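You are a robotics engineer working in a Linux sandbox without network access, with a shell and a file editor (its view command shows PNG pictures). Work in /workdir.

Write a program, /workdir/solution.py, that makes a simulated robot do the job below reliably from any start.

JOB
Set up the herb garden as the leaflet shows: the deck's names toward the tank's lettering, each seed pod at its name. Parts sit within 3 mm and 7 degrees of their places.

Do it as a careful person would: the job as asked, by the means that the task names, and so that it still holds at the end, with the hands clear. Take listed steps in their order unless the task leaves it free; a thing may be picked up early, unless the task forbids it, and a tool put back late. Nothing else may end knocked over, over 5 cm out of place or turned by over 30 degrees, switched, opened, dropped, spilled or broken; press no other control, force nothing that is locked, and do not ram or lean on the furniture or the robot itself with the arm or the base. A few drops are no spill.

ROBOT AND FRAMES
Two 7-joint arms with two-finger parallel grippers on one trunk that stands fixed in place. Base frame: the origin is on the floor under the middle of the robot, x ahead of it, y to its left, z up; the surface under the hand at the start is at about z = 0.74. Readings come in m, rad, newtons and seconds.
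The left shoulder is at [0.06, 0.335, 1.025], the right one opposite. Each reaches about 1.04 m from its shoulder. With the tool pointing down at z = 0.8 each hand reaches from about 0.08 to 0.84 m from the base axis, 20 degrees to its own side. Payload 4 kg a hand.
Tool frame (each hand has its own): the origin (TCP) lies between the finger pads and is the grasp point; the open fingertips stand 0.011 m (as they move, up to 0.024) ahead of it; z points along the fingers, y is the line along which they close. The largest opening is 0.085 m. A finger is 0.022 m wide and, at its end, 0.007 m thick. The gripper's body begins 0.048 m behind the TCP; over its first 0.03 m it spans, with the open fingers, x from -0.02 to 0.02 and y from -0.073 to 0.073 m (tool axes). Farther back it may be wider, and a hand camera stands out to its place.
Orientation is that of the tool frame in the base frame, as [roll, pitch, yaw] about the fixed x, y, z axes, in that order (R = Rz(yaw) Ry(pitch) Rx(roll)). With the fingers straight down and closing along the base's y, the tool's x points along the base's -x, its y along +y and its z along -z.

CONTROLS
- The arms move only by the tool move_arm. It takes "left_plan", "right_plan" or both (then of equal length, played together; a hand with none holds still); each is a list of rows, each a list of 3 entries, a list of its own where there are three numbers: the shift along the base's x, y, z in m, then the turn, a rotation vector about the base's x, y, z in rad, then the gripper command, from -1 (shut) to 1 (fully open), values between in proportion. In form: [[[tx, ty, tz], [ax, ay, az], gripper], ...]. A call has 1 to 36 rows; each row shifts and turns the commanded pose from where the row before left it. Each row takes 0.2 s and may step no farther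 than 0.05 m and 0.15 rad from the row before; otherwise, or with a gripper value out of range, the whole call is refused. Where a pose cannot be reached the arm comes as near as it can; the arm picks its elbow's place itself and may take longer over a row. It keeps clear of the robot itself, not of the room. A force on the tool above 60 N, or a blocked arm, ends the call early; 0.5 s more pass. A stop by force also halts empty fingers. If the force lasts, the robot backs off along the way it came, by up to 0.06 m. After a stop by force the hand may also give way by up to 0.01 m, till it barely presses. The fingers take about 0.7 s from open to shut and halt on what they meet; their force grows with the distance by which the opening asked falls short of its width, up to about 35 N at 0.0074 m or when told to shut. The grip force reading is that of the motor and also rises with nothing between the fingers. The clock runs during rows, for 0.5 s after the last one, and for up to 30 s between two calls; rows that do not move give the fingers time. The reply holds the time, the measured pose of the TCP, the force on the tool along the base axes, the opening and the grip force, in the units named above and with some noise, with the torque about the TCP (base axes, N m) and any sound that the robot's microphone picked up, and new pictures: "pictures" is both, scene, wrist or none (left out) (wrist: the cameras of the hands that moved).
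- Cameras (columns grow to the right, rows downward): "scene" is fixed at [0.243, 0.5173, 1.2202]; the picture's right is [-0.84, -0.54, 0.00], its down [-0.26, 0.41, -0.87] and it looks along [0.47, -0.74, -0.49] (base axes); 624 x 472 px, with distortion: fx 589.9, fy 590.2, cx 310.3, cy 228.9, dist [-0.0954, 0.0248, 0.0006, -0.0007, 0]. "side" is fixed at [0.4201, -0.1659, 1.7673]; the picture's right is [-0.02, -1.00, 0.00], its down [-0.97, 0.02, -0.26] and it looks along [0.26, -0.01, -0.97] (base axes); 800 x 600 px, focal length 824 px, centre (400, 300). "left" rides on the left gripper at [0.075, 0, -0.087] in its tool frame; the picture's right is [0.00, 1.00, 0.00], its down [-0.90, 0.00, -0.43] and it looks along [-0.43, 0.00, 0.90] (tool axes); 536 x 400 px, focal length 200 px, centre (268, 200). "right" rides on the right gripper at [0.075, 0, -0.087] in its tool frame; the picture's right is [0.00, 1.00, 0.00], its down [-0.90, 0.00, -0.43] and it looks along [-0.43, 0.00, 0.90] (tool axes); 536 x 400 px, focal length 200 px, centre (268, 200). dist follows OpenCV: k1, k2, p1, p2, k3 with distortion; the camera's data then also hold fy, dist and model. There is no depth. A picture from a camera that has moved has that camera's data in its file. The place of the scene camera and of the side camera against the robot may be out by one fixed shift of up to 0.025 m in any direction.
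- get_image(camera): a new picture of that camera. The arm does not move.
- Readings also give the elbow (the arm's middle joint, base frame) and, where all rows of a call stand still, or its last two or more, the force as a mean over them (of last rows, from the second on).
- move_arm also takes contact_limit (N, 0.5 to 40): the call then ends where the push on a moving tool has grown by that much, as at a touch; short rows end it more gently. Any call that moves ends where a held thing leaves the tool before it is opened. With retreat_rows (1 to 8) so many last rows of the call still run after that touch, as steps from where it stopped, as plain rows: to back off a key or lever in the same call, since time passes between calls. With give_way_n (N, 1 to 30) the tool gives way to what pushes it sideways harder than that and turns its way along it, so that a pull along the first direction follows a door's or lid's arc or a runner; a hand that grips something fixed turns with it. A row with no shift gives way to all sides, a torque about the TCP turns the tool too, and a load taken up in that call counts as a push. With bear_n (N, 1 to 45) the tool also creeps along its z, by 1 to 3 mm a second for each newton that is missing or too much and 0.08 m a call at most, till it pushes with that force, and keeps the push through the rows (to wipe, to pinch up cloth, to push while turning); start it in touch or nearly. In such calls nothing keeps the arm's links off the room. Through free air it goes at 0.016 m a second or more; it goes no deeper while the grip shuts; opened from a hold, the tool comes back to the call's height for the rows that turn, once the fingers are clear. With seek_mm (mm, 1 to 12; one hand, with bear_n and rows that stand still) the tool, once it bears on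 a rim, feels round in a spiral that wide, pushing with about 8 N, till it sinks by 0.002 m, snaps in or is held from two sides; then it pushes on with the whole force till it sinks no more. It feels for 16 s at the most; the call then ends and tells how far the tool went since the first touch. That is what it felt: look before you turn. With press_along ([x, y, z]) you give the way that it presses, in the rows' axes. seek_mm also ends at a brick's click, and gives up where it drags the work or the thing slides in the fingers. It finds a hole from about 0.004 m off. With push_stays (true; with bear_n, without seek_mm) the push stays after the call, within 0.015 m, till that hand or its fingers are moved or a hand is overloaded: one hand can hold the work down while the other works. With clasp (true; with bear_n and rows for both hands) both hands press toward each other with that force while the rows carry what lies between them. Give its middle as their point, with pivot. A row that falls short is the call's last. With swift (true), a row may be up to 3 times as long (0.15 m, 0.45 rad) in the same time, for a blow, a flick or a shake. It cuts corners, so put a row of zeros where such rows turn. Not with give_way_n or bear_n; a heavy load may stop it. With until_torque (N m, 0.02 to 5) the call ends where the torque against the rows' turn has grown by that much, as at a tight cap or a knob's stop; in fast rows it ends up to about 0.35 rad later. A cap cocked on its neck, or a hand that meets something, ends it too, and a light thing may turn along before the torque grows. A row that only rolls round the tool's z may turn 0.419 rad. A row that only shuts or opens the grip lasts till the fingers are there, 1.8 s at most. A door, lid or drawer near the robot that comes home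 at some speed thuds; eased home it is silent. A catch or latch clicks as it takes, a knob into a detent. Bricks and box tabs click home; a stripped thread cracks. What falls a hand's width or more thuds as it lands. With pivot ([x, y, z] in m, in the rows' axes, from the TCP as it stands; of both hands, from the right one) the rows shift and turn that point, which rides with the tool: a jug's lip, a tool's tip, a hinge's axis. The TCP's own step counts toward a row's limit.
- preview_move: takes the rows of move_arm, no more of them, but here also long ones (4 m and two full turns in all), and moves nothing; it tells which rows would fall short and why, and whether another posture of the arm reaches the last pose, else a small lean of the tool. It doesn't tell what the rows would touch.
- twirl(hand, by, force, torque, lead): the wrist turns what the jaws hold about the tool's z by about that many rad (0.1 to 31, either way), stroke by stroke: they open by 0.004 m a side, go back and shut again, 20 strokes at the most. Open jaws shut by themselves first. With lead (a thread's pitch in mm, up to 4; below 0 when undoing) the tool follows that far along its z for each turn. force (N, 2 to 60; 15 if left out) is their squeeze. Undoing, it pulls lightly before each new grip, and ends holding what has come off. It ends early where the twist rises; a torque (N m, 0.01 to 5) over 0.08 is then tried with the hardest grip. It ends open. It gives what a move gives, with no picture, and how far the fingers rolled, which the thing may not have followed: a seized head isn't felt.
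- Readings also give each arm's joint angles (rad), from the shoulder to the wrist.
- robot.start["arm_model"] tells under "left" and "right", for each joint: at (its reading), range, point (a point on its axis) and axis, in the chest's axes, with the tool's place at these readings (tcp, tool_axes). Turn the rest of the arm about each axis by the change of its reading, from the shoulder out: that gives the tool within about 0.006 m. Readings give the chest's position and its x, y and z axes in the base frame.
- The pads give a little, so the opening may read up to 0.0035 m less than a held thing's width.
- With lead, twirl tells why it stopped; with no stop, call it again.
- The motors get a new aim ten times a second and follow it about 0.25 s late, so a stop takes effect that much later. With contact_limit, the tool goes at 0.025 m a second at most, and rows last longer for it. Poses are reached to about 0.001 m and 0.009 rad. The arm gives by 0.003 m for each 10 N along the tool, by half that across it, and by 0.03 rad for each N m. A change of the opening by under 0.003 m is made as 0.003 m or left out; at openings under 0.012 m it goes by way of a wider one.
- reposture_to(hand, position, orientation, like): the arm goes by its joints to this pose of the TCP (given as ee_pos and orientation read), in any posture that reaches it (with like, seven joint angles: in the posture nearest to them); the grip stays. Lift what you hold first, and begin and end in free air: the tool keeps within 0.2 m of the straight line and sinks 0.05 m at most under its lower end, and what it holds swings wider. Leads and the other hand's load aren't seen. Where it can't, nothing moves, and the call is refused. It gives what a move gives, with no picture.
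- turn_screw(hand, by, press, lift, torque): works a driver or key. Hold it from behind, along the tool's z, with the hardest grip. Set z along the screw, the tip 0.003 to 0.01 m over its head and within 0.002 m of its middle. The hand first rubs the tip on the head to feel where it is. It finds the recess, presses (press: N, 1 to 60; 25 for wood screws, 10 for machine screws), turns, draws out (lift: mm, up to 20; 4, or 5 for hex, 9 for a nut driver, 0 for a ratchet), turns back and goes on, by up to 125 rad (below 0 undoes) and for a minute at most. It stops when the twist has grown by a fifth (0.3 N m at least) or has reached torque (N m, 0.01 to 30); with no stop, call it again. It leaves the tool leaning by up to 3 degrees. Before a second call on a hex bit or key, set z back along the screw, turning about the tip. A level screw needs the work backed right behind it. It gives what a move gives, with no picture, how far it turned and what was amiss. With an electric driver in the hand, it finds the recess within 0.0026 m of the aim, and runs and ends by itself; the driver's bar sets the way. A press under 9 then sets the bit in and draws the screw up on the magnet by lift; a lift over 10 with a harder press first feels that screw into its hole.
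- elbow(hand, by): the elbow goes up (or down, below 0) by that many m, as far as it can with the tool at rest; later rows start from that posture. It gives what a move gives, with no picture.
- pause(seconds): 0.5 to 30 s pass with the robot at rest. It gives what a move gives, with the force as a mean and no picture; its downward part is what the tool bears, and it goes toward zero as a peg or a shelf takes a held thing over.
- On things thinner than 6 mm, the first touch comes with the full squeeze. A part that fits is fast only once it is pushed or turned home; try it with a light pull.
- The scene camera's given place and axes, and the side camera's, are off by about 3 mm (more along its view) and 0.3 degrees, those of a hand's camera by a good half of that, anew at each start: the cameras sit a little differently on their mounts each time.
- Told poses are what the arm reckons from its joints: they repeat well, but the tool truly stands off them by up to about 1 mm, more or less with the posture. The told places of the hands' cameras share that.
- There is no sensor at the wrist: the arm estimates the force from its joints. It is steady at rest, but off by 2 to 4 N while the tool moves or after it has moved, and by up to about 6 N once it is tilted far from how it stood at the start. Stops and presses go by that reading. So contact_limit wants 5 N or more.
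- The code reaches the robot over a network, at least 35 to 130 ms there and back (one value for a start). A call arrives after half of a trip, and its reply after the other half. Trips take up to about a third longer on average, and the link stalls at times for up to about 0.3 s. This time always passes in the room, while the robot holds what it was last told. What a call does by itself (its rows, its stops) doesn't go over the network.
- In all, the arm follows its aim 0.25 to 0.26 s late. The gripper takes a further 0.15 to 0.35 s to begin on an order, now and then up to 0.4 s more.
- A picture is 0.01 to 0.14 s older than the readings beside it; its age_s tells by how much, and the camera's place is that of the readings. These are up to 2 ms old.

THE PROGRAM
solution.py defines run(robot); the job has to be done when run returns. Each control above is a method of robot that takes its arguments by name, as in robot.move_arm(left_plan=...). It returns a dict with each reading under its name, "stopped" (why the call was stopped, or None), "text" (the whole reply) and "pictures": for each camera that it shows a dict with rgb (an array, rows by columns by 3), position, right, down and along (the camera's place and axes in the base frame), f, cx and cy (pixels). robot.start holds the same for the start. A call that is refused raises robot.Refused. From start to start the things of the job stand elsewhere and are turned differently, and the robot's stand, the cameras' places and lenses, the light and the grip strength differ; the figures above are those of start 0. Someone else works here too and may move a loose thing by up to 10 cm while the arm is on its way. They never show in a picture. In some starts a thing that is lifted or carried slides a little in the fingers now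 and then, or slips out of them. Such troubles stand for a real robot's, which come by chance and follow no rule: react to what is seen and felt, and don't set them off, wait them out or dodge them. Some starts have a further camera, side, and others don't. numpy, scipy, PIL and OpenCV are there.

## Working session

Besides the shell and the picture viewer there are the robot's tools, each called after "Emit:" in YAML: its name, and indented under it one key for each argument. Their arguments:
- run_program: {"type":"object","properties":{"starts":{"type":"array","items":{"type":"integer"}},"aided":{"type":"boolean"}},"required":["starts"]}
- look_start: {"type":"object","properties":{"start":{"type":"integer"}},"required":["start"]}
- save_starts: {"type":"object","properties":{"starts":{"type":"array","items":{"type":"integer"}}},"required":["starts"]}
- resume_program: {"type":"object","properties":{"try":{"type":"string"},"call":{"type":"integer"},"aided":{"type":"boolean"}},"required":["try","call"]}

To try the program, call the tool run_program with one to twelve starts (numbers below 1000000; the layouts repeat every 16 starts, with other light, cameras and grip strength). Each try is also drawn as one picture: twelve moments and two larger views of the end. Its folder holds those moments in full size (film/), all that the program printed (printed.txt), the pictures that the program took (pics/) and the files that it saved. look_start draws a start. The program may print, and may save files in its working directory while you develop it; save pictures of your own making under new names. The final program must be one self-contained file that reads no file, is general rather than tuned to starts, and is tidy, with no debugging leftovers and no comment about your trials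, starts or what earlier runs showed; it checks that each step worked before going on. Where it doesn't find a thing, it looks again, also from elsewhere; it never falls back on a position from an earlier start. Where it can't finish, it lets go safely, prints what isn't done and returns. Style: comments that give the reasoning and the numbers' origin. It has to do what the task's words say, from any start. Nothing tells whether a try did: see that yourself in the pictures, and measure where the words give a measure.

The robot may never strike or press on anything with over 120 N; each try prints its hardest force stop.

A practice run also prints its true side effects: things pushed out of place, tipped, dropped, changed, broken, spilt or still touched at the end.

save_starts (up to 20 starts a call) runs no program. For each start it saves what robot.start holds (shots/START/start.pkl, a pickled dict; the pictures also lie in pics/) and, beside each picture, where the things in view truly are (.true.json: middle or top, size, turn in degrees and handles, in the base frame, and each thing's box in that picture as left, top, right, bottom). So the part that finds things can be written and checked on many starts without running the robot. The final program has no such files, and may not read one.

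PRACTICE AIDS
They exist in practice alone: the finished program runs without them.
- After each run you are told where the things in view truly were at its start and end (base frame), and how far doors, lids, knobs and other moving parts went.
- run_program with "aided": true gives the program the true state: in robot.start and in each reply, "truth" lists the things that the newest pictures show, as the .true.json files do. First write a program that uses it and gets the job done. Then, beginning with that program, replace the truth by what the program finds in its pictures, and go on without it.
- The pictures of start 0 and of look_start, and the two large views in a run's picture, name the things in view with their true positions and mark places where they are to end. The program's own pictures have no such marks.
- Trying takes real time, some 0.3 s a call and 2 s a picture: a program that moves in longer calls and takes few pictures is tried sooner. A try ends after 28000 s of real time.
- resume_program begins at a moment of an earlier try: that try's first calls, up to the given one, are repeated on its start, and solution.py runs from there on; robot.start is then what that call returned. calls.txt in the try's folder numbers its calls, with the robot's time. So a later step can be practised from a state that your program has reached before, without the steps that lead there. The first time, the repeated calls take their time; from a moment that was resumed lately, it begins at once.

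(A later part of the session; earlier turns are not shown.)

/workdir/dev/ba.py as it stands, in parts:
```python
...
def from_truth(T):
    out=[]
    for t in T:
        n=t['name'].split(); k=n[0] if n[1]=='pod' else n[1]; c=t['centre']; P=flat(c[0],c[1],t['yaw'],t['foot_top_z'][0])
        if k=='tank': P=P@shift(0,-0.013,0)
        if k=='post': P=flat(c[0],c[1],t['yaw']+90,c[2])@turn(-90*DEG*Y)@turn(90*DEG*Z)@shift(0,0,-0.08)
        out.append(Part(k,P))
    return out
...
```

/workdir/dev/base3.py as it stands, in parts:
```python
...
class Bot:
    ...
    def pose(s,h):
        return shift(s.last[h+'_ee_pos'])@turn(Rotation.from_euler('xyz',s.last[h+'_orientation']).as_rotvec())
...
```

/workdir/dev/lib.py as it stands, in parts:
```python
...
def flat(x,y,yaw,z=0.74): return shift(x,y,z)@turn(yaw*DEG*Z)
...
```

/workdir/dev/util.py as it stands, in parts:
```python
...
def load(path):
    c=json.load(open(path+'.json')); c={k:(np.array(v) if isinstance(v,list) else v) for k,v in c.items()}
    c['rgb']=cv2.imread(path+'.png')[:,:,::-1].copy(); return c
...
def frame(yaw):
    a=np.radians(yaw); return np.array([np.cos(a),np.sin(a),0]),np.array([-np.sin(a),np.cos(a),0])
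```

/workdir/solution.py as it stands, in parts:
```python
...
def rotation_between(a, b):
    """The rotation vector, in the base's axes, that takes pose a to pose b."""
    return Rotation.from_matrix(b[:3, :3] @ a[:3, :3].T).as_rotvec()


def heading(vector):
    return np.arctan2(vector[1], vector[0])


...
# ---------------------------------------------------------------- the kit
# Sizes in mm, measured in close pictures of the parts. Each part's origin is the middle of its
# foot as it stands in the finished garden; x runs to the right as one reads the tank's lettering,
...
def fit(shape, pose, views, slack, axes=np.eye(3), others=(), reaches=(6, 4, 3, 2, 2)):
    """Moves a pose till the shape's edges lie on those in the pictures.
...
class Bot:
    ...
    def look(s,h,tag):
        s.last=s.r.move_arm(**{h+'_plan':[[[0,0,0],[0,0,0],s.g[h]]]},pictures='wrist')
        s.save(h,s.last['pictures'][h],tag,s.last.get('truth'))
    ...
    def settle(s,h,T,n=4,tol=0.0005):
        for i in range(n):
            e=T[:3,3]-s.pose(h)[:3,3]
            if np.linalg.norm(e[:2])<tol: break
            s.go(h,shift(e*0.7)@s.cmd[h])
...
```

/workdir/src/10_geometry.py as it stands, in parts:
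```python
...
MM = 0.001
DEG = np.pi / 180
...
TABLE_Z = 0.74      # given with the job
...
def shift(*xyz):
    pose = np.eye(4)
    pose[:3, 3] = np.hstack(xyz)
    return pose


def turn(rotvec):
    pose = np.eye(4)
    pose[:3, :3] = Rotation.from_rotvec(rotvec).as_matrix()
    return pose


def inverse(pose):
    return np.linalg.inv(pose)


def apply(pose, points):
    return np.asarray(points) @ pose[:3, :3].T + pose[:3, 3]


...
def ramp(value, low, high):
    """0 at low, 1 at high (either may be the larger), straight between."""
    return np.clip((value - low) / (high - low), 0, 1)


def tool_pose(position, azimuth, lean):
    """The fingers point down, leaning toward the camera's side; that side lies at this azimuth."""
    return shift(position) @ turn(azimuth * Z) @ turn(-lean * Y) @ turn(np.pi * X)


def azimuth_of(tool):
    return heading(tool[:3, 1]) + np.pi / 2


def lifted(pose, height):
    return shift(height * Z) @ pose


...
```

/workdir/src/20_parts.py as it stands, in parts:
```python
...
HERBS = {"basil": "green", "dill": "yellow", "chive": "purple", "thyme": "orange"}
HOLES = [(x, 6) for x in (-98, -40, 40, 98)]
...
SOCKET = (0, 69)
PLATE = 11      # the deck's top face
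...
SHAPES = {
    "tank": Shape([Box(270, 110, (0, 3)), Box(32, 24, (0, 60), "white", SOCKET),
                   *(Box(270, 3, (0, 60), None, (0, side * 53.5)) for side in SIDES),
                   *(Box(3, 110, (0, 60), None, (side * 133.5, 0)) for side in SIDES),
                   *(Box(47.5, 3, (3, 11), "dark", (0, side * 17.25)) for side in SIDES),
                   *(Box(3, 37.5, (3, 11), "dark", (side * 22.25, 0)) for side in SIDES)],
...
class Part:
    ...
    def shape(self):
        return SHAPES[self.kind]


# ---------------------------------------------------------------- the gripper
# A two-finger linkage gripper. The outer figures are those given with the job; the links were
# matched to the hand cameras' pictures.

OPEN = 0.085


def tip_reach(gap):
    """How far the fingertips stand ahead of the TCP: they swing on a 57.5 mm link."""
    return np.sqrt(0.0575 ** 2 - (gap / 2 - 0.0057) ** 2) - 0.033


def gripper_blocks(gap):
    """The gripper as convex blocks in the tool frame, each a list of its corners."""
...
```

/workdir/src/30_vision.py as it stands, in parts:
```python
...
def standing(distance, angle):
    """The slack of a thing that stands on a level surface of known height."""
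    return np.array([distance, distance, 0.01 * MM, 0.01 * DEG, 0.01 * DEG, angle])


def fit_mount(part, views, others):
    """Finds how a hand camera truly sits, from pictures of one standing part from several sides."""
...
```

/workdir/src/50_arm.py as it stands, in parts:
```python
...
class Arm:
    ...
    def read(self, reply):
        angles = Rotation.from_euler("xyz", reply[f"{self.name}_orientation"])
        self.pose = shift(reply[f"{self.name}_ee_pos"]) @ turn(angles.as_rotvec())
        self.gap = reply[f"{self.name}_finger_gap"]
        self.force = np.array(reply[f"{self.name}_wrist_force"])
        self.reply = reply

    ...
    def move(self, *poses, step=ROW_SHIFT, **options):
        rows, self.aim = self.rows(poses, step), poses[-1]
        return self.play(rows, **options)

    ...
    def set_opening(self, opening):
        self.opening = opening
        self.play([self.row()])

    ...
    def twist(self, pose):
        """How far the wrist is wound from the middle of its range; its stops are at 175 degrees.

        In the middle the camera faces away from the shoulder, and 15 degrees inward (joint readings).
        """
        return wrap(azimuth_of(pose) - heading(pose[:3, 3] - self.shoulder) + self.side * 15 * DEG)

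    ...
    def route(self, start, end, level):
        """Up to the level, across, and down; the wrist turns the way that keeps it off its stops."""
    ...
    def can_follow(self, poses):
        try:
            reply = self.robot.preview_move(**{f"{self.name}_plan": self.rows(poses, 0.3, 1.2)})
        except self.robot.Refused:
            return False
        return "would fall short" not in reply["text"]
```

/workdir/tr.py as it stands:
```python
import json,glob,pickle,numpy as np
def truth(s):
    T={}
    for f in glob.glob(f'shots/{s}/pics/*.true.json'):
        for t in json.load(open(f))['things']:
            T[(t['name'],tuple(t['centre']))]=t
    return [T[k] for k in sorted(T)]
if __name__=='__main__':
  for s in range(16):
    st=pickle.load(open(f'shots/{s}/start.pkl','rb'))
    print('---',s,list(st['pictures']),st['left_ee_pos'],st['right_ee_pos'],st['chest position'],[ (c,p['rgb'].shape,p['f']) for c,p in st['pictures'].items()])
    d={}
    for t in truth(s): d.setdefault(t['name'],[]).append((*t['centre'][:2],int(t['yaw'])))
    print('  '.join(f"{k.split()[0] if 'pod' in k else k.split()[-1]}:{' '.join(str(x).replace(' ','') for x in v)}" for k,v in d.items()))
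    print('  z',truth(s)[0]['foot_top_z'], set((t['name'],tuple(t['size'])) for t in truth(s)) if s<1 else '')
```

```bash
cd /workdir; cat > src/60_plan.py <<'E'


# ---------------------------------------------------------------- choosing a grip

@dataclass
class Handling:
    floor: float        # the fingertips stay above this height on the part (mm), clear of what surrounds its seat
    widths: dict        # the camera's azimuth on the part (degrees) -> the width between the pads (mm)
    turns: int          # how many turns about its upright axis leave the part looking the same
    depth: float        # how far it sinks from the rim of its seat till it is home (mm)


ROUND = 24      # a round part is tried in steps of 15 degrees
HANDLING = {
    "pump": Handling(13, {0: 30, 90: 40}, 2, 8),
    "deck": Handling(13, {90: 12, -90: 12}, 1, 8),
    "basket": Handling(27, {0: 36}, ROUND, 28),
    **{herb: Handling(33, {0: 23}, ROUND, 30) for herb in HERBS},
    "dome": Handling(14, {0: 44}, ROUND, 28),
    "post": Handling(120, {0: 22}, 2, 57),
    "hood": Handling(5, {90: 32, -90: 32}, 1, 20),
}
PLAY = 6 * MM       # each open pad passes the part at this distance
MOST_LEAN = 56 * DEG


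def gripper_points(gap):
    """Points all over the gripper and its camera, in the tool frame."""
    camera = apply(CAMERA, [(x, y, z) for x in (-0.022, 0.022) for y in (-0.022, 0.022) for z in (-0.025, 0.003)])
    points = [a + share * (b - a) for block in gripper_blocks(gap) + [camera]
              for i, a in enumerate(block) for b in block[:i] for share in np.linspace(0, 1, 7)]
    _, first = np.unique(np.round(np.array(points) / (4 * MM)), axis=0, return_index=True)
    return np.vstack([np.array(points)[first], *gripper_blocks(gap)[:2]])


def lowest(tool, gap):
    return min(apply(tool, block)[:, 2].min() for block in gripper_blocks(gap))


def crowding(points, parts):
    """A cost that grows as the points come near the parts; infinite within a millimetre."""
    cost = 0
    for part in parts:
        local = apply(inverse(part.pose), points)
        for solid in part.shape.solids:
            if solid.distance(local.mean(0)) < 0.17:    # no point is farther from their middle
                distance = solid.distance(local).min()
                cost += np.exp(-distance / (3 * MM)) if distance > MM else np.inf
    return 6 * cost


def symmetries(kind):
    count = HANDLING[kind].turns
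    turns = [turn(2 * np.pi * k / count * Z) for k in range(count)]
    end_over_end = shift(2 * SHAPES[kind].solids[0].centre) @ turn(np.pi * X)
    return turns + [end_over_end @ one for one in turns if kind == "post"]


def grips(kind):
    """The tool poses, in the part's frame, at which it can be held, each with the width there."""
    for azimuth, width in HANDLING[kind].widths.items():
        for lean in (*range(-30, 31, 6), -60, -52, -45, -38, 38, 45, 52, 60):
            pad = tool_pose(0 * Z, azimuth * DEG, lean * DEG) @ shift((10 * MM - tip_reach(width * MM)) * Z)
            yield lifted(pad, HANDLING[kind].floor * MM - lowest(pad, width * MM)), width * MM


def strain(arm, tool, level):
    """A cost for how awkward a pose, and the spot above it at travel level, are for the arm."""
    stretch = max(arm.stretch(tool), arm.stretch(lifted(tool, max(0, level - tool[2, 3]))))
    lean = np.arccos(np.clip(-tool[2, 2], -1, 1))
    if stretch > ARM_LENGTH or lean > MOST_LEAN or abs(arm.twist(tool)) > 168 * DEG:
        return np.inf
    return (0.4 * (lean / (20 * DEG)) ** 2 + ramp(stretch, ARM_LENGTH - 0.03, ARM_LENGTH) ** 2
            + ramp(abs(arm.twist(tool)), 120 * DEG, 168 * DEG) ** 2)


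@dataclass
class Plan:
    cost: float
    arm: Arm
    width: float
    pick: np.ndarray    # tool poses
    put: np.ndarray
    goal: np.ndarray    # where the part then stands; the same as the target but for its symmetry


def travel_level(parts, hanging=0.0):
    """The TCP's height at which the fingers, and what hangs from them, pass over everything."""
    return max(part.top for part in parts) + max(hanging, tip_reach(0)) + 25 * MM


def plans(arms, part, target, parts):
    """All ways to take a part and set it down at the target, the best first."""
    others = [other for other in parts if other is not part]
    turns, found, bodies = symmetries(part.kind), [], {}
    for arm in arms:
        for grip, width in grips(part.kind):
            if width not in bodies:
                bodies[width] = np.vstack([gripper_points(width + 2 * PLAY), *gripper_blocks(width + 2 * MM)[:2]])
            level = travel_level(others, grip[2, 3])
            puts = {}
            for one in turns:
                pick = part.pose @ one @ grip
                if abs(pick[2, 1]) > 0.15 or strain(arm, pick, level) == np.inf:    # the jaws have to close level
                    continue
                pick = lifted(pick, max(0, TABLE_Z + 2 * MM - lowest(pick, width)))
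                cost = strain(arm, pick, level) + crowding(apply(pick, bodies[width]), others)
                cost += 0.1 * abs(arm.twist(pick) - arm.twist(arm.aim))
                if cost == np.inf:
                    continue
                held = inverse(part.pose @ one) @ pick
                key = tuple(np.round(held[:3, 3] / MM))
                if key not in puts:
                    puts[key] = []
                    for goal in (target @ other for other in turns[:HANDLING[part.kind].turns]):
                        put = goal @ held
                        put_cost = strain(arm, put, level)
                        if put_cost < np.inf:
                            put_cost += crowding(apply(lifted(put, 4 * MM), bodies[width]), others)
                        if put_cost < np.inf:
                            puts[key].append((put_cost, put, goal))
                found += [Plan(cost + put_cost + 0.2 * abs(arm.twist(put) - arm.twist(pick)),
                               arm, width, pick, put, goal) for put_cost, put, goal in puts[key]]
    return sorted(found, key=lambda plan: plan.cost)
E
python - <<'E'
s=open('/workdir/src/20_parts.py').read()
s=s.replace('''        return SHAPES[self.kind]
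''','''        return SHAPES[self.kind]

    @property
    def middle(self):
        return apply(self.pose, self.shape.corners).mean(0)

    @property
    def top(self):
        return apply(self.pose, self.shape.corners)[:, 2].max()
''')
open('/workdir/src/20_parts.py','w').write(s)
s=open('/workdir/src/10_geometry.py').read()
s+='''
    def __post_init__(self):
        signs = np.array([(x, y, z) for x in (-1, 1) for y in (-1, 1) for z in (-1, 1)])
        self.corners = np.vstack([solid.centre + signs * solid.half for solid in self.solids])
'''
open('/workdir/src/10_geometry.py','w').write(s)
E
cat > /tmp/t2.py <<'E'
import sys,time; sys.path.insert(0,'/workdir/dev')
from lib import *
from ba import from_truth
import tr; os.chdir('/workdir')
class R: pass
for s in [int(a) for a in sys.argv[1:]]:
    r=R(); r.start=pickle.load(open(f'shots/{s}/start.pkl','rb'))
    arms=[Arm(r,'right'),Arm(r,'left')]
    parts=[Part(p.kind,p.pose) for p in from_truth(tr.truth(s))]
    parts.append(Part('hood',flat(0.5375,-0.58,180)))
    K=lambda k:[p for p in parts if p.kind==k]
    T=K('tank')[0].pose; D=T@shift(0,0,0.052)
    steps=[(K('pump')[0],T@shift(0,0,.003)),(K('deck')[0],D)]
    B=sorted(K('basket'),key=lambda p:-p.pose[0,3])
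    H=[D@shift(h[0]*MM,h[1]*MM,-0.017) for h in HOLES]
    steps+=list(zip(B,H))+[(K(k)[0],h@shift(0,0,.008)) for k,h in zip(HERBS,H)]+[(p,h@shift(0,0,.028)) for p,h in zip(K('dome'),H)]
    steps+=[(K('post')[0],T@shift(0,.069,.003)),(K('hood')[0],T@shift(0,.069,.143))]
    print('start',s)
    for p,t in steps:
        t0=time.time(); P=plans(arms,p,t,parts); 
        if P:
            b=P[0]; f=lambda T:f"az {azimuth_of(T)/DEG%360:4.0f} lean {np.arcsin(T[2,0])/DEG:4.0f} tw {b.arm.twist(T)/DEG:4.0f} st {b.arm.stretch(T):.3f}"
            if len(sys.argv)<4 or b.cost>4: print(f' {p.kind:7s}{len(P):5d} {b.cost:5.2f} {b.arm.name:5s} w{b.width*1000:.0f} {f(b.pick)} -> {f(b.put)} {time.time()-t0:.1f}s'); 
            b.arm.aim=b.put
        else: print(' NONE',p.kind,p.pose[:2,3],t[:2,3])
        p.pose=t
E
python /tmp/t2.py 0; python -c "
import sys; sys.path.insert(0,'/workdir/dev')
from lib import *
print(len(gripper_points(.05)))"
```

```text
start 0
 pump      92  1.29 right w40 az   13 lean    6 tw  -45 st 0.554 -> az    5 lean    6 tw  -26 st 0.608 0.6s
 deck      30  0.06 right w12 az    1 lean    0 tw  -37 st 0.483 -> az    5 lean    0 tw  -26 st 0.648 0.3s
 basket  1400  3.44 left  w36 az  325 lean   12 tw   -4 st 0.668 -> az  305 lean   12 tw   -7 st 0.672 1.3s
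 basket  1001  3.89 left  w36 az  303 lean   18 tw  -20 st 0.668 -> az  290 lean   18 tw  -19 st 0.688 1.5s
 basket  1216  4.06 right w36 az   36 lean   18 tw  -16 st 0.683 -> az   80 lean   18 tw   53 st 0.613 1.9s
 basket  1753  3.47 right w36 az   52 lean   12 tw    5 st 0.674 -> az   80 lean   12 tw   58 st 0.624 2.2s
 basil   5136  0.74 right w23 az   47 lean    6 tw   44 st 0.436 -> az   80 lean    6 tw   41 st 0.663 2.5s
 dill    5662  0.68 right w23 az   58 lean    0 tw   42 st 0.505 -> az   80 lean    0 tw   45 st 0.664 3.1s
 chive   6148  0.65 right w23 az   59 lean    0 tw   47 st 0.421 -> az   80 lean    0 tw   52 st 0.649 2.7s
 thyme   5969  0.63 right w23 az   65 lean    0 tw   60 st 0.504 -> az   80 lean    0 tw   58 st 0.644 2.5s
 dome    3730  0.32 right w44 az   68 lean    0 tw   55 st 0.557 -> az   95 lean    0 tw   56 st 0.681 2.6s
 dome    2985  0.28 right w44 az   71 lean    0 tw   65 st 0.583 -> az   95 lean    0 tw   60 st 0.664 2.5s
 dome    3265  0.28 right w44 az   73 lean    0 tw   59 st 0.643 -> az   95 lean    0 tw   67 st 0.649 2.5s
 dome     724  1.32 right w44 az    3 lean   18 tw   -5 st 0.665 -> az   65 lean   18 tw   43 st 0.595 1.1s
 NONE post [0.5815 0.178 ] [ 0.7398 -0.1501]
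 hood      16  1.43 right w32 az  270 lean   12 tw  -78 st 0.513 -> az    5 lean   12 tw  -25 st 0.667 0.1s
1580
```

```bash
cd /workdir; sed -i 's/"post": Handling(120, {0: 22}, 2, 57)/"post": Handling(120, {90: 22, 0: 14}, 2, 57)/' src/60_plan.py; python /tmp/t2.py 0 | grep -E "post|NONE"; (python /tmp/t2.py 1 2 3 4 5 6 7 8 > /tmp/o1 &  python /tmp/t2.py 9 10 11 12 13 14 15 > /tmp/o2; wait); sleep 25; cat /tmp/o1 /tmp/o2 | awk '$3>4.5 || /NONE|start|post/'
```

```text
 post       4  4.47 left  w22 az  279 lean   38 tw  -48 st 0.495 -> az  185 lean  -52 tw -124 st 0.659 0.1s
start 1
 post       1  7.74 right w22 az  102 lean   38 tw   53 st 0.601 -> az  193 lean  -52 tw  164 st 0.465 0.1s
start 2
 post       6  4.40 left  w22 az  274 lean   45 tw  -55 st 0.535 -> az  182 lean  -45 tw -129 st 0.657 0.1s
start 3
 post      10  4.57 left  w22 az  259 lean   38 tw  -71 st 0.586 -> az  177 lean  -52 tw -132 st 0.669 0.1s
start 4
 basket   560  4.59 left  w36 az  339 lean   24 tw   10 st 0.682 -> az  298 lean   24 tw  -16 st 0.660 0.7s
 post      10  4.55 left  w22 az  278 lean   38 tw  -49 st 0.484 -> az  178 lean  -52 tw -131 st 0.664 0.1s
start 5
 post      10  4.60 left  w22 az  277 lean   38 tw  -46 st 0.441 -> az  173 lean  -52 tw -135 st 0.648 0.1s
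start 6
 basket   473  4.58 right w36 az   39 lean   24 tw   -3 st 0.685 -> az   29 lean   24 tw   -7 st 0.632 0.9s
 post      12  4.36 right w22 az   99 lean   45 tw   45 st 0.584 -> az  149 lean  -45 tw  121 st 0.581 0.1s
start 7
 post      10  4.60 left  w22 az  260 lean   38 tw  -71 st 0.565 -> az  179 lean  -52 tw -128 st 0.675 0.1s
start 8
 basket   489  5.12 right w36 az   17 lean   30 tw  -20 st 0.688 -> az   59 lean   30 tw   21 st 0.560 0.7s
 post       6  4.97 right w22 az  279 lean  -45 tw -133 st 0.527 -> az   14 lean   45 tw  -16 st 0.500 0.1s
start 9
 post       8  4.40 left  w22 az  271 lean   45 tw  -61 st 0.543 -> az  180 lean  -45 tw -130 st 0.659 0.1s
start 10
 post      12  4.60 left  w22 az  268 lean   38 tw  -62 st 0.516 -> az  174 lean  -52 tw -135 st 0.648 0.1s
start 11
 basket   600  5.18 left  w36 az  313 lean   24 tw  -18 st 0.616 -> az  293 lean   24 tw  -16 st 0.690 1.0s
 post      10  4.60 left  w22 az  276 lean   38 tw  -50 st 0.475 -> az  173 lean  -52 tw -135 st 0.652 0.1s
start 12
 post      16  4.50 right w22 az   81 lean   45 tw   28 st 0.541 -> az  163 lean  -45 tw  133 st 0.529 0.2s
start 13
 basket   517  4.91 left  w36 az  340 lean   24 tw   10 st 0.691 -> az  295 lean   24 tw  -18 st 0.624 0.7s
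 post       8  4.45 left  w22 az  283 lean   45 tw  -48 st 0.467 -> az  175 lean  -45 tw -133 st 0.640 0.1s
start 14
 post       8  4.64 left  w22 az  285 lean   38 tw  -44 st 0.407 -> az  190 lean  -52 tw -122 st 0.676 0.1s
start 15
 post       6  4.39 left  w22 az  272 lean   45 tw  -56 st 0.527 -> az  182 lean  -45 tw -127 st 0.661 0.2s
```

```bash
cd /workdir; cat > src/70_job.py <<'E'


# ---------------------------------------------------------------- the job

TOUCH = 8       # N; the force reading wanders by 2 to 4 N while the tool moves


@dataclass
class Seat:
    support: Part
    offset: np.ndarray      # the seated part's pose on its support

    @property
    def pose(self):
        return self.support.pose @ self.offset


def nearest_like(kind, target, pose):
    """Of the poses that look the same as the target, the one nearest to the given pose."""
    if HANDLING[kind].turns == ROUND:
        x_axis = target[:3, :3].T @ pose[:3, 0]
        return target @ turn(heading(x_axis) * Z)
    return min((target @ one for one in symmetries(kind)), key=lambda p: np.linalg.norm(rotation_between(p, pose)))


class Job:
    def __init__(self, robot):
        self.right, self.left = self.arms = Arm(robot, "right"), Arm(robot, "left")
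        self.parts = []

    def all_of(self, kind):
        return [part for part in self.parts if part.kind == kind]

    def but(self, *parts):
        return [other for other in self.parts if other not in parts]

    def park(self, arm):
        rest = tool_pose((0.42, 0.40 * arm.side, 1.02), 0, 0)
        if np.linalg.norm(arm.aim[:3, 3] - rest[:3, 3]) > 0.03:
            rest = tool_pose(rest[:3, 3], azimuth_of(arm.aim) - 0.5 * arm.twist(arm.aim), 0)
            arm.move(*arm.route(arm.aim, rest, travel_level(self.parts)))

    def travel(self, arm, end, level=None):
        self.park(self.left if arm is self.right else self.right)
        return arm.move(*arm.route(arm.aim, end, level or travel_level(self.parts)))

    def calibrate(self, arm):
        deck, views = self.all_of("deck")[0], []
        for azimuth, lean in ((110, 0), (20, 18), (-70, 0)):
            tool = tool_pose(deck.middle + 0.075 * Z, -arm.side * azimuth * DEG, lean * DEG)
            self.travel(arm, tool)
            views.append(arm.look())
        arm.mount, found = fit_mount(deck, views, self.but(deck))
        deck.pose = found.pose
        note("mount", arm.name, desc(arm.mount), round(found.match, 2), vs(deck))  #dev

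    def refit(self, part, view, slack, reaches=(6, 4, 3, 2, 2)):
        found = fit(part.shape, part.pose, [view], slack, others=self.but(part), reaches=reaches)
        note(" refit", part.kind, f"m {found.match:.2f} n {found.count} moved", dpose(part.pose, found.pose), vs(Part(part.kind, found.pose)))  #dev
        if found.match > 0.4:
            part.pose = found.pose
        return found.match > 0.4

    def in_hand(self, arm, part, hold, view):
        slack = np.array([3 * MM, 0.5 * MM, 2 * MM, 0.5 * DEG, 3 * DEG, 0.5 * DEG])
        found = fit(part.shape, view.tool @ hold, [view], slack, view.tool[:3, :3], self.but(part))
        new = inverse(view.tool) @ found.pose
        note(" held", part.kind, f"m {found.match:.2f} n {found.count} moved", dpose(hold, new), vs(Part(part.kind, found.pose)), "was", vs(Part(part.kind, view.tool @ hold)))  #dev
        part.pose = found.pose
        return new

    def install(self, part, seat):
        handling = HANDLING[part.kind]
        sync(self)  #dev
        for plan in plans(self.arms, part, seat.pose, self.parts)[:10]:
            arm = plan.arm
            hold = inverse(plan.pick) @ part.pose
            level = travel_level(self.but(part), (inverse(plan.goal) @ plan.put)[2, 3])
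            if arm.can_follow(arm.route(arm.aim, plan.pick, level)[1:] + arm.route(plan.pick, plan.put, level)):
                break
            note("preview refuses", plan.cost)  #dev
        note("==", part.kind, arm.name, f"cost {plan.cost:.1f}", tdesc(arm, plan.pick), "->", tdesc(arm, plan.put), arm.reply["time_s"])  #dev
        like = inverse(hold) @ inverse(plan.put) @ plan.goal
        arm.opening = plan.width + 2 * PLAY
        self.travel(arm, lifted(plan.pick, travel_level(self.parts) - plan.pick[2, 3]))
        view = arm.look()
        if not self.refit(part, view, standing(8 * MM, 8 * DEG), (10, 8, 6, 4, 3, 2)):
            sync(self)  #dev
            return False
        arm.move(part.pose @ inverse(hold), step=0.01, contact_limit=TOUCH)
        arm.settle(part.pose @ inverse(hold), 0.6 * MM)
        self.refit(part, arm.look(), standing(3 * MM, 3 * DEG))
        arm.settle(part.pose @ inverse(hold), 0.6 * MM)
        arm.set_opening(0)
        note(" gap", arm.gap, arm.force, arm.reply[arm.name + "_gripper_force"])  #dev
        wanted, hold = hold, inverse(arm.pose) @ part.pose
        hold = shift((apply(wanted, part.shape.solids[0].centre) - apply(hold, part.shape.solids[0].centre)) * Y) @ hold
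        part.pose = part.pose @ like
        hold = hold @ like
        arm.move(lifted(arm.aim, level - arm.aim[2, 3]), step=0.02)
        hold = self.in_hand(arm, part, hold, arm.look())
        goal = plan.goal
        if not self.travel(arm, lifted(goal @ inverse(hold), handling.depth * MM + 20 * MM), level) or arm.gap < plan.width - 6 * MM:
            note("LOST", arm.gap, arm.reply["stopped"], vs(part))  #dev
            arm.look()
            arm.set_opening(0.05)
            return False
        for height in (8, 3):
            view = arm.look()
            hold = self.in_hand(arm, part, hold, view)
            self.refit(seat.support, view, standing(2 * MM, 1 * DEG))
            goal = nearest_like(part.kind, seat.pose, goal)
            put = goal @ inverse(hold)
            arm.move(lifted(put, (handling.depth + height) * MM))
            arm.settle(lifted(put, (handling.depth + height) * MM))
        arm.look()  #dev
        rise = 0
        body = gripper_points(plan.width)
        while crowding(apply(lifted(put, rise - 0.5 * MM), body), self.but(part)) == np.inf and rise < 6 * MM:
            rise += MM
        f0 = arm.force  #dev
        arm.move(lifted(arm.aim, put[2, 3] - arm.pose[2, 3] + (rise or -4 * MM)), step=2 * MM, contact_limit=TOUCH)
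        note(" down", f"rise {rise / MM:.0f}", dpose(put, arm.pose, True), arm.force - f0, arm.reply["stopped"], sounds(arm), vs(Part(part.kind, goal)))  #dev
        arm.look()  #dev
        if not rise and PUSH:  #dev
            arm.move(lifted(arm.aim, -8 * MM), step=1 * MM, contact_limit=12)  #dev
            note(" push", dpose(put, arm.pose, True), arm.force - f0, arm.reply["stopped"], sounds(arm), vs(Part(part.kind, goal)))  #dev
        arm.set_opening(plan.width + 8 * MM)
        part.pose = goal
        arm.move(lifted(arm.aim, travel_level(self.parts) - arm.aim[2, 3]), step=0.02)
        self.refit(part, arm.look(), standing(2 * MM, 2 * DEG))
        part.pose = nearest_like(part.kind, part.pose, seat.pose)
        part.placed = True
        return True

    def assemble(self):
        survey(self)  #dev
        for arm in (self.left, self.right):
            self.calibrate(arm)
        tank, deck, post = (self.all_of(kind)[0] for kind in ("tank", "deck", "post"))
        self.travel(self.right, tool_pose(tank.middle + 0.1 * Z - 0.04 * X, 0, 18 * DEG))
        self.refit(tank, self.right.look(), standing(5 * MM, 2 * DEG))
        baskets = sorted(self.all_of("basket"), key=lambda part: -part.pose[0, 3])
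        steps = [(self.all_of("pump")[0], Seat(tank, shift(3 * MM * Z))), (deck, Seat(tank, shift(52 * MM * Z)))]
        steps += [(basket, Seat(deck, shift(np.array([*hole, PLATE - 28]) * MM))) for basket, hole in zip(baskets, HOLES)]
        steps += [(self.all_of(herb)[0], Seat(basket, shift(6 * MM * Z))) for herb, basket in zip(HERBS, baskets)]
        steps += [(dome, Seat(basket, shift(28 * MM * Z))) for dome, basket in zip(self.all_of("dome"), baskets)]
        steps += [(post, Seat(tank, shift(np.array([*SOCKET, 3]) * MM)))]
        steps += [(hood, Seat(post, shift(140 * MM * Z))) for hood in self.all_of("hood")]
        for part, seat in steps:
            self.install(part, seat) or self.install(part, seat)
        for arm in self.arms:
            self.park(arm)


def run(robot):
    Job(robot).assemble()
E
cat > dev/hooks.py <<'E'


# ======== development hooks (not part of the final program)
import pickle, time as _time
np.set_printoptions(precision=1, suppress=True, linewidth=200)
DEV = dict(n=0, truth=None)
PUSH = True
def note(*a): print(*a)
def desc(T):
    e=Rotation.from_matrix(T[:3,:3]).as_euler('xyz')/DEG
    return f"[{T[0,3]*1000:.1f} {T[1,3]*1000:.1f} {T[2,3]*1000:.1f} | {e[0]:.1f} {e[1]:.1f} {e[2]:.1f}]"
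def dpose(a,b,short=False):
    return f"{(b[:3,3]-a[:3,3])*1000}{rotation_between(a,b)/DEG}".replace('  ',' ')
def tdesc(arm,T): return f"az {azimuth_of(T)/DEG%360:.0f} lean {np.arcsin(T[2,0])/DEG:.0f} tw {arm.twist(T)/DEG:.0f} st {arm.stretch(T):.3f}"
def sounds(arm): return [l for l in arm.reply['text'].split('\n') if 'sound' in l]
def tkind(t):
    n=t['name'].split(); return n[0] if n[1]=='pod' else n[1]
def vs(part):
    T=[t for t in DEV['truth'] or [] if tkind(t)==part.kind]
    if not T: return desc(part.pose)
    c=part.shape.corners; mid=apply(part.pose,(c.min(0)+c.max(0))/2)
    t=min(T,key=lambda t:np.linalg.norm(mid-t['centre']))
    tilt=np.degrees(np.arccos(np.clip(part.pose[2,2],-1,1)))
    return f"<est-true {(mid-t['centre'])*1000} yaw {heading(part.pose[:3,0])/DEG:.1f}/{t['yaw']:.0f} tilt {tilt:.1f}/{t['tilt']} z {t['foot_top_z']}>".replace('  ',' ')
_read=Arm.read
def _read2(self,reply):
    _read(self,reply)
    if reply.get('truth'): DEV['truth']=reply['truth']
    if reply.get('stopped') or 'short' in reply['text'] or sounds(self): print('   !',self.name,reply['time_s'],reply.get('stopped'),[l for l in reply['text'].split('\n') if 'short' in l or 'sound' in l])
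Arm.read=_read2
_look=Arm.look
def _look2(self):
    v=_look(self); pic=self.reply['pictures'][self.name]; job=DEV.get('job')
    d=dict(pic); d['rgb']=cv2.imencode('.png',pic['rgb'])[1]
    d.update(tool=self.pose,gap=self.gap,hand=self.name,truth=self.reply.get('truth'),tag='',mount=self.mount,time=self.reply['time_s'],
             parts=[(p.kind,p.pose,p.placed) for p in job.parts] if job else [])
    pickle.dump(d,open(f"v{DEV['n']:03d}.pkl",'wb')); print(f"  (v{DEV['n']:03d})",end=''); DEV['n']+=1
    return v
Arm.look=_look2
_init=Job.__init__
def _init2(self,robot): _init(self,robot); DEV['job']=self
Job.__init__=_init2
E
cat > dev/aid.py <<'E'
def flat(x,y,yaw,z=0.74): return shift(x,y,z)@turn(yaw*DEG*Z)
def from_truth(T):
    out=[]
    for t in T:
        k=tkind(t); c=t['centre']; P=flat(c[0],c[1],t['yaw'],t['foot_top_z'][0])
        if k=='tank': P=P@shift(0,-0.013,0)
        if k=='post': P=flat(c[0],c[1],t['yaw']+90,c[2])@turn(-90*DEG*Y)@turn(90*DEG*Z)@shift(0,0,-0.08)
        out.append(Part(k,P))
    return out
def survey(job):
    job.parts=from_truth(DEV['truth'])
    if abs(job.all_of('tank')[0].pose[0,3]-0.671)<0.0008 and abs(job.all_of('deck')[0].pose[0,3]-0.499)<0.0008: job.parts.append(Part('hood',flat(0.5375,-0.5643,179.7)))
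    for arm,poses in ((job.right,[((0.50,-0.45),0,20),((0.62,-0.42),0,25),((0.60,-0.15),0,25)]),(job.left,[((0.50,0.10),0,20),((0.62,0.10),0,25)])):
        for p,az,lean in poses:
            job.travel(arm,tool_pose((*p,0.90),az*DEG,lean*DEG)); arm.look()
def sync(job):
    new=from_truth(DEV['truth'])
    for p,q in zip(job.parts,new):
        if not p.placed and p.kind!='tank' and np.linalg.norm(p.middle-q.middle)>0.006: print('MOVED',p.kind,desc(p.pose),desc(q.pose)); p.pose=q.pose
E
cat > build.sh <<'E'
#!/bin/bash
# usage: build.sh final | build.sh dev [extra files]
cd /workdir
if [ "$1" = final ]; then cat src/[0-9]*.py | grep -v '#dev$' > solution.py
else shift; cat src/[0-9]*.py dev/hooks.py "$@" > solution.py; fi
python -m pyflakes solution.py 2>/dev/null; python -c "import ast;ast.parse(open('solution.py').read())"; wc -l solution.py
E
chmod +x build.sh; ./build.sh dev dev/aid.py
```

```text
958 solution.py
```

Emit:
run_program:
  starts: [0]
  aided: true

```text
start 0: the program ran to its end; ended at 723 s after 520 calls; force stops 0; side effects: none; picture: runs/007_start0/film.png
truly, at the start (base frame, m): garden tank middle [0.684, -0.155, 0.77], turned -85.0 degrees; water pump middle [0.481, 0.062, 0.763], turned -77.0 degrees; planting deck middle [0.499, -0.147, 0.754], turned -89.0 degrees; grow basket middle [0.68, 0.055, 0.759], turned -83.0 degrees; basil pod middle [0.495, -0.423, 0.764], turned -103.0 degrees; grow dome middle [0.612, -0.353, 0.758], turned -82.0 degrees; grow basket middle [0.681, 0.135, 0.759], turned -99.0 degrees; dill pod middle [0.557, -0.324, 0.764], turned -77.0 degrees; grow dome middle [0.631, -0.43, 0.758], turned -94.0 degrees; grow basket middle [0.75, 0.058, 0.759], turned -72.0 degrees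; chive pod middle [0.471, -0.355, 0.764], turned -91.0 degrees; grow dome middle [0.699, -0.35, 0.758], turned -92.0 degrees; grow basket middle [0.76, 0.138, 0.759], turned -110.0 degrees; thyme pod middle [0.549, -0.423, 0.764], turned -100.0 degrees; grow dome middle [0.815, -0.422, 0.758], turned -57.0 degrees; lamp post middle [0.594, 0.099, 0.747], turned 9.0 degrees
truly, at the end (base frame, m): garden tank middle [0.684, -0.155, 0.77], turned -85.0 degrees; water pump middle [0.672, -0.156, 0.767], turned -85.0 degrees; planting deck middle [0.671, -0.155, 0.807], turned -85.0 degrees; grow basket middle [0.687, -0.253, 0.795], turned -55.0 degrees; basil pod middle [0.668, -0.058, 0.804], turned -69.0 degrees; grow dome middle [0.668, -0.057, 0.822], turned -57.0 degrees; grow basket middle [0.681, -0.194, 0.795], turned -40.0 degrees; dill pod middle [0.675, -0.115, 0.804], turned -54.0 degrees; grow dome middle [0.674, -0.116, 0.822], turned -64.0 degrees; grow basket middle [0.674, -0.115, 0.795], turned -85.0 degrees; chive pod middle [0.684, -0.181, 0.825], turned -41.0 degrees; grow dome middle [0.678, -0.202, 0.841], turned -50.0 degrees; grow basket middle [0.668, -0.057, 0.795], turned -135.0 degrees; thyme pod middle [0.689, -0.247, 0.825], turned -16.0 degrees; grow dome middle [0.698, -0.33, 0.758], turned 16.0 degrees; lamp post middle [0.74, -0.149, 0.845], turned -85.0 degrees
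.] <est-true [ 6.1 -49.6 -19.5] yaw 65.6/-50 tilt 0.0/41 z [0.807, 0.875]>
== post left cost 4.4 az 279 lean 38 tw -48 st 0.495 -> az 185 lean -52 tw -123 st 0.660 240.1
  (v124) refit post m 0.98 n 94 moved [-1.2 -0.3 -0. ][0. 0. 0.4] <est-true [-0.7 -0.3 -0. ] yaw -170.6/9 tilt 90.0/90 z [0.74, 0.754]>
  (v125) refit post m 0.85 n 94 moved [-0.7 0.6 -0. ][0. 0. 0.5] <est-true [-0.7 0.4 -0. ] yaw -170.1/9 tilt 90.0/90 z [0.74, 0.754]>
 gap 0.0219 [-0.5 -1.6 -1.9] 34.7
  (v126) held post m 0.77 n 76 moved [ 0.1 -0.5 0.5][ 0.1 0.9 -0.1] <est-true [ 0.1 0.9 -1.8] yaw -170.0/10 tilt 90.9/90 z [0.982, 0.996]> was <est-true [-0.2 1.3 -0.2] yaw -170.1/10 tilt 89.9/90 z [0.982, 0.996]>
  (v127) held post m 0.17 n 75 moved [ 1.2 -0.2 -1.2][ 0.1 0.9 -0.1] <est-true [ 0.6 -0.  0. ] yaw 95.3/-85 tilt 0.9/1 z [0.821, 0.981]> was <est-true [1. 0. 0.3] yaw 95.3/-85 tilt 0.2/1 z [0.821, 0.981]>
 refit tank m 0.78 n 40 moved [ 0.5 -0.1 0. ][ 0. -0. -0.] <est-true [-0.1 0.3 -0. ] yaw -84.7/-85 tilt 0.0/0 z [0.74, 0.8]>
  (v128) held post m 0.17 n 74 moved [-1.2 -0.1 0.7][ 0. -0.6 -0.1] <est-true [1.8 0. 0.2] yaw 95.3/-85 tilt 0.6/2 z [0.807, 0.968]> was <est-true [ 1.3 -0. -0.4] yaw 95.3/-85 tilt 0.1/2 z [0.807, 0.968]>
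 refit tank m 0.81 n 41 moved [0.6 1.1 0. ][ 0.  0. -1.2] <est-true [ 0.5 1.2 -0. ] yaw -85.8/-85 tilt 0.0/0 z [0.74, 0.8]>
  (v129)   ! left 699.8 stopped in row 23 (left hand): the force on the tool changed by as much as was asked; the commanded pose now lies on the row's line, as far along as the tool got []
 down rise 0 [ 0.1 -0.4 22.7][-0.1 0.  0. ] [ 2.9 -0.5  4.6] stopped in row 23 (left hand): the force on the tool changed by as much as was asked; the commanded pose now lies on the row's line, as far along as the tool got [] <est-true [ 1.3  0.2 -22. ] yaw 94.2/-86 tilt 0.0/1 z [0.765, 0.925]>
  (v130) push [ 0.2 -0.8 22.5][ 0. -0.1 -0. ] [ 0.3  1.3 12.1] None [] <est-true [ 1.3  0.2 -22. ] yaw 94.2/-86 tilt 0.0/1 z [0.765, 0.925]>
  (v131) refit post m 0.13 n 67 moved [0.2 0. 0. ][-0. 0. -0.] <est-true [ 0.5 -0.7 -22. ] yaw 94.2/-85 tilt 0.0/0 z [0.765, 0.925]>
== hood right cost 1.4 az 270 lean 12 tw -80 st 0.508 -> az 4 lean 12 tw -26 st 0.668 659.3
  (v132) refit hood m 0.29 n 381 moved [0.2 3.9 0. ][-0. -0.  0.6] [537.7 -560.4 740.0 | 0.0 0.0 -179.7]
== hood right cost 1.2 az 270 lean 12 tw -80 st 0.508 -> az 4 lean 12 tw -26 st 0.668 717.8
  (v133) refit hood m 0.30 n 382 moved [0.2 3.9 0. ][-0. -0.  0.7] [537.7 -560.4 740.0 | 0.0 0.0 -179.6]
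```

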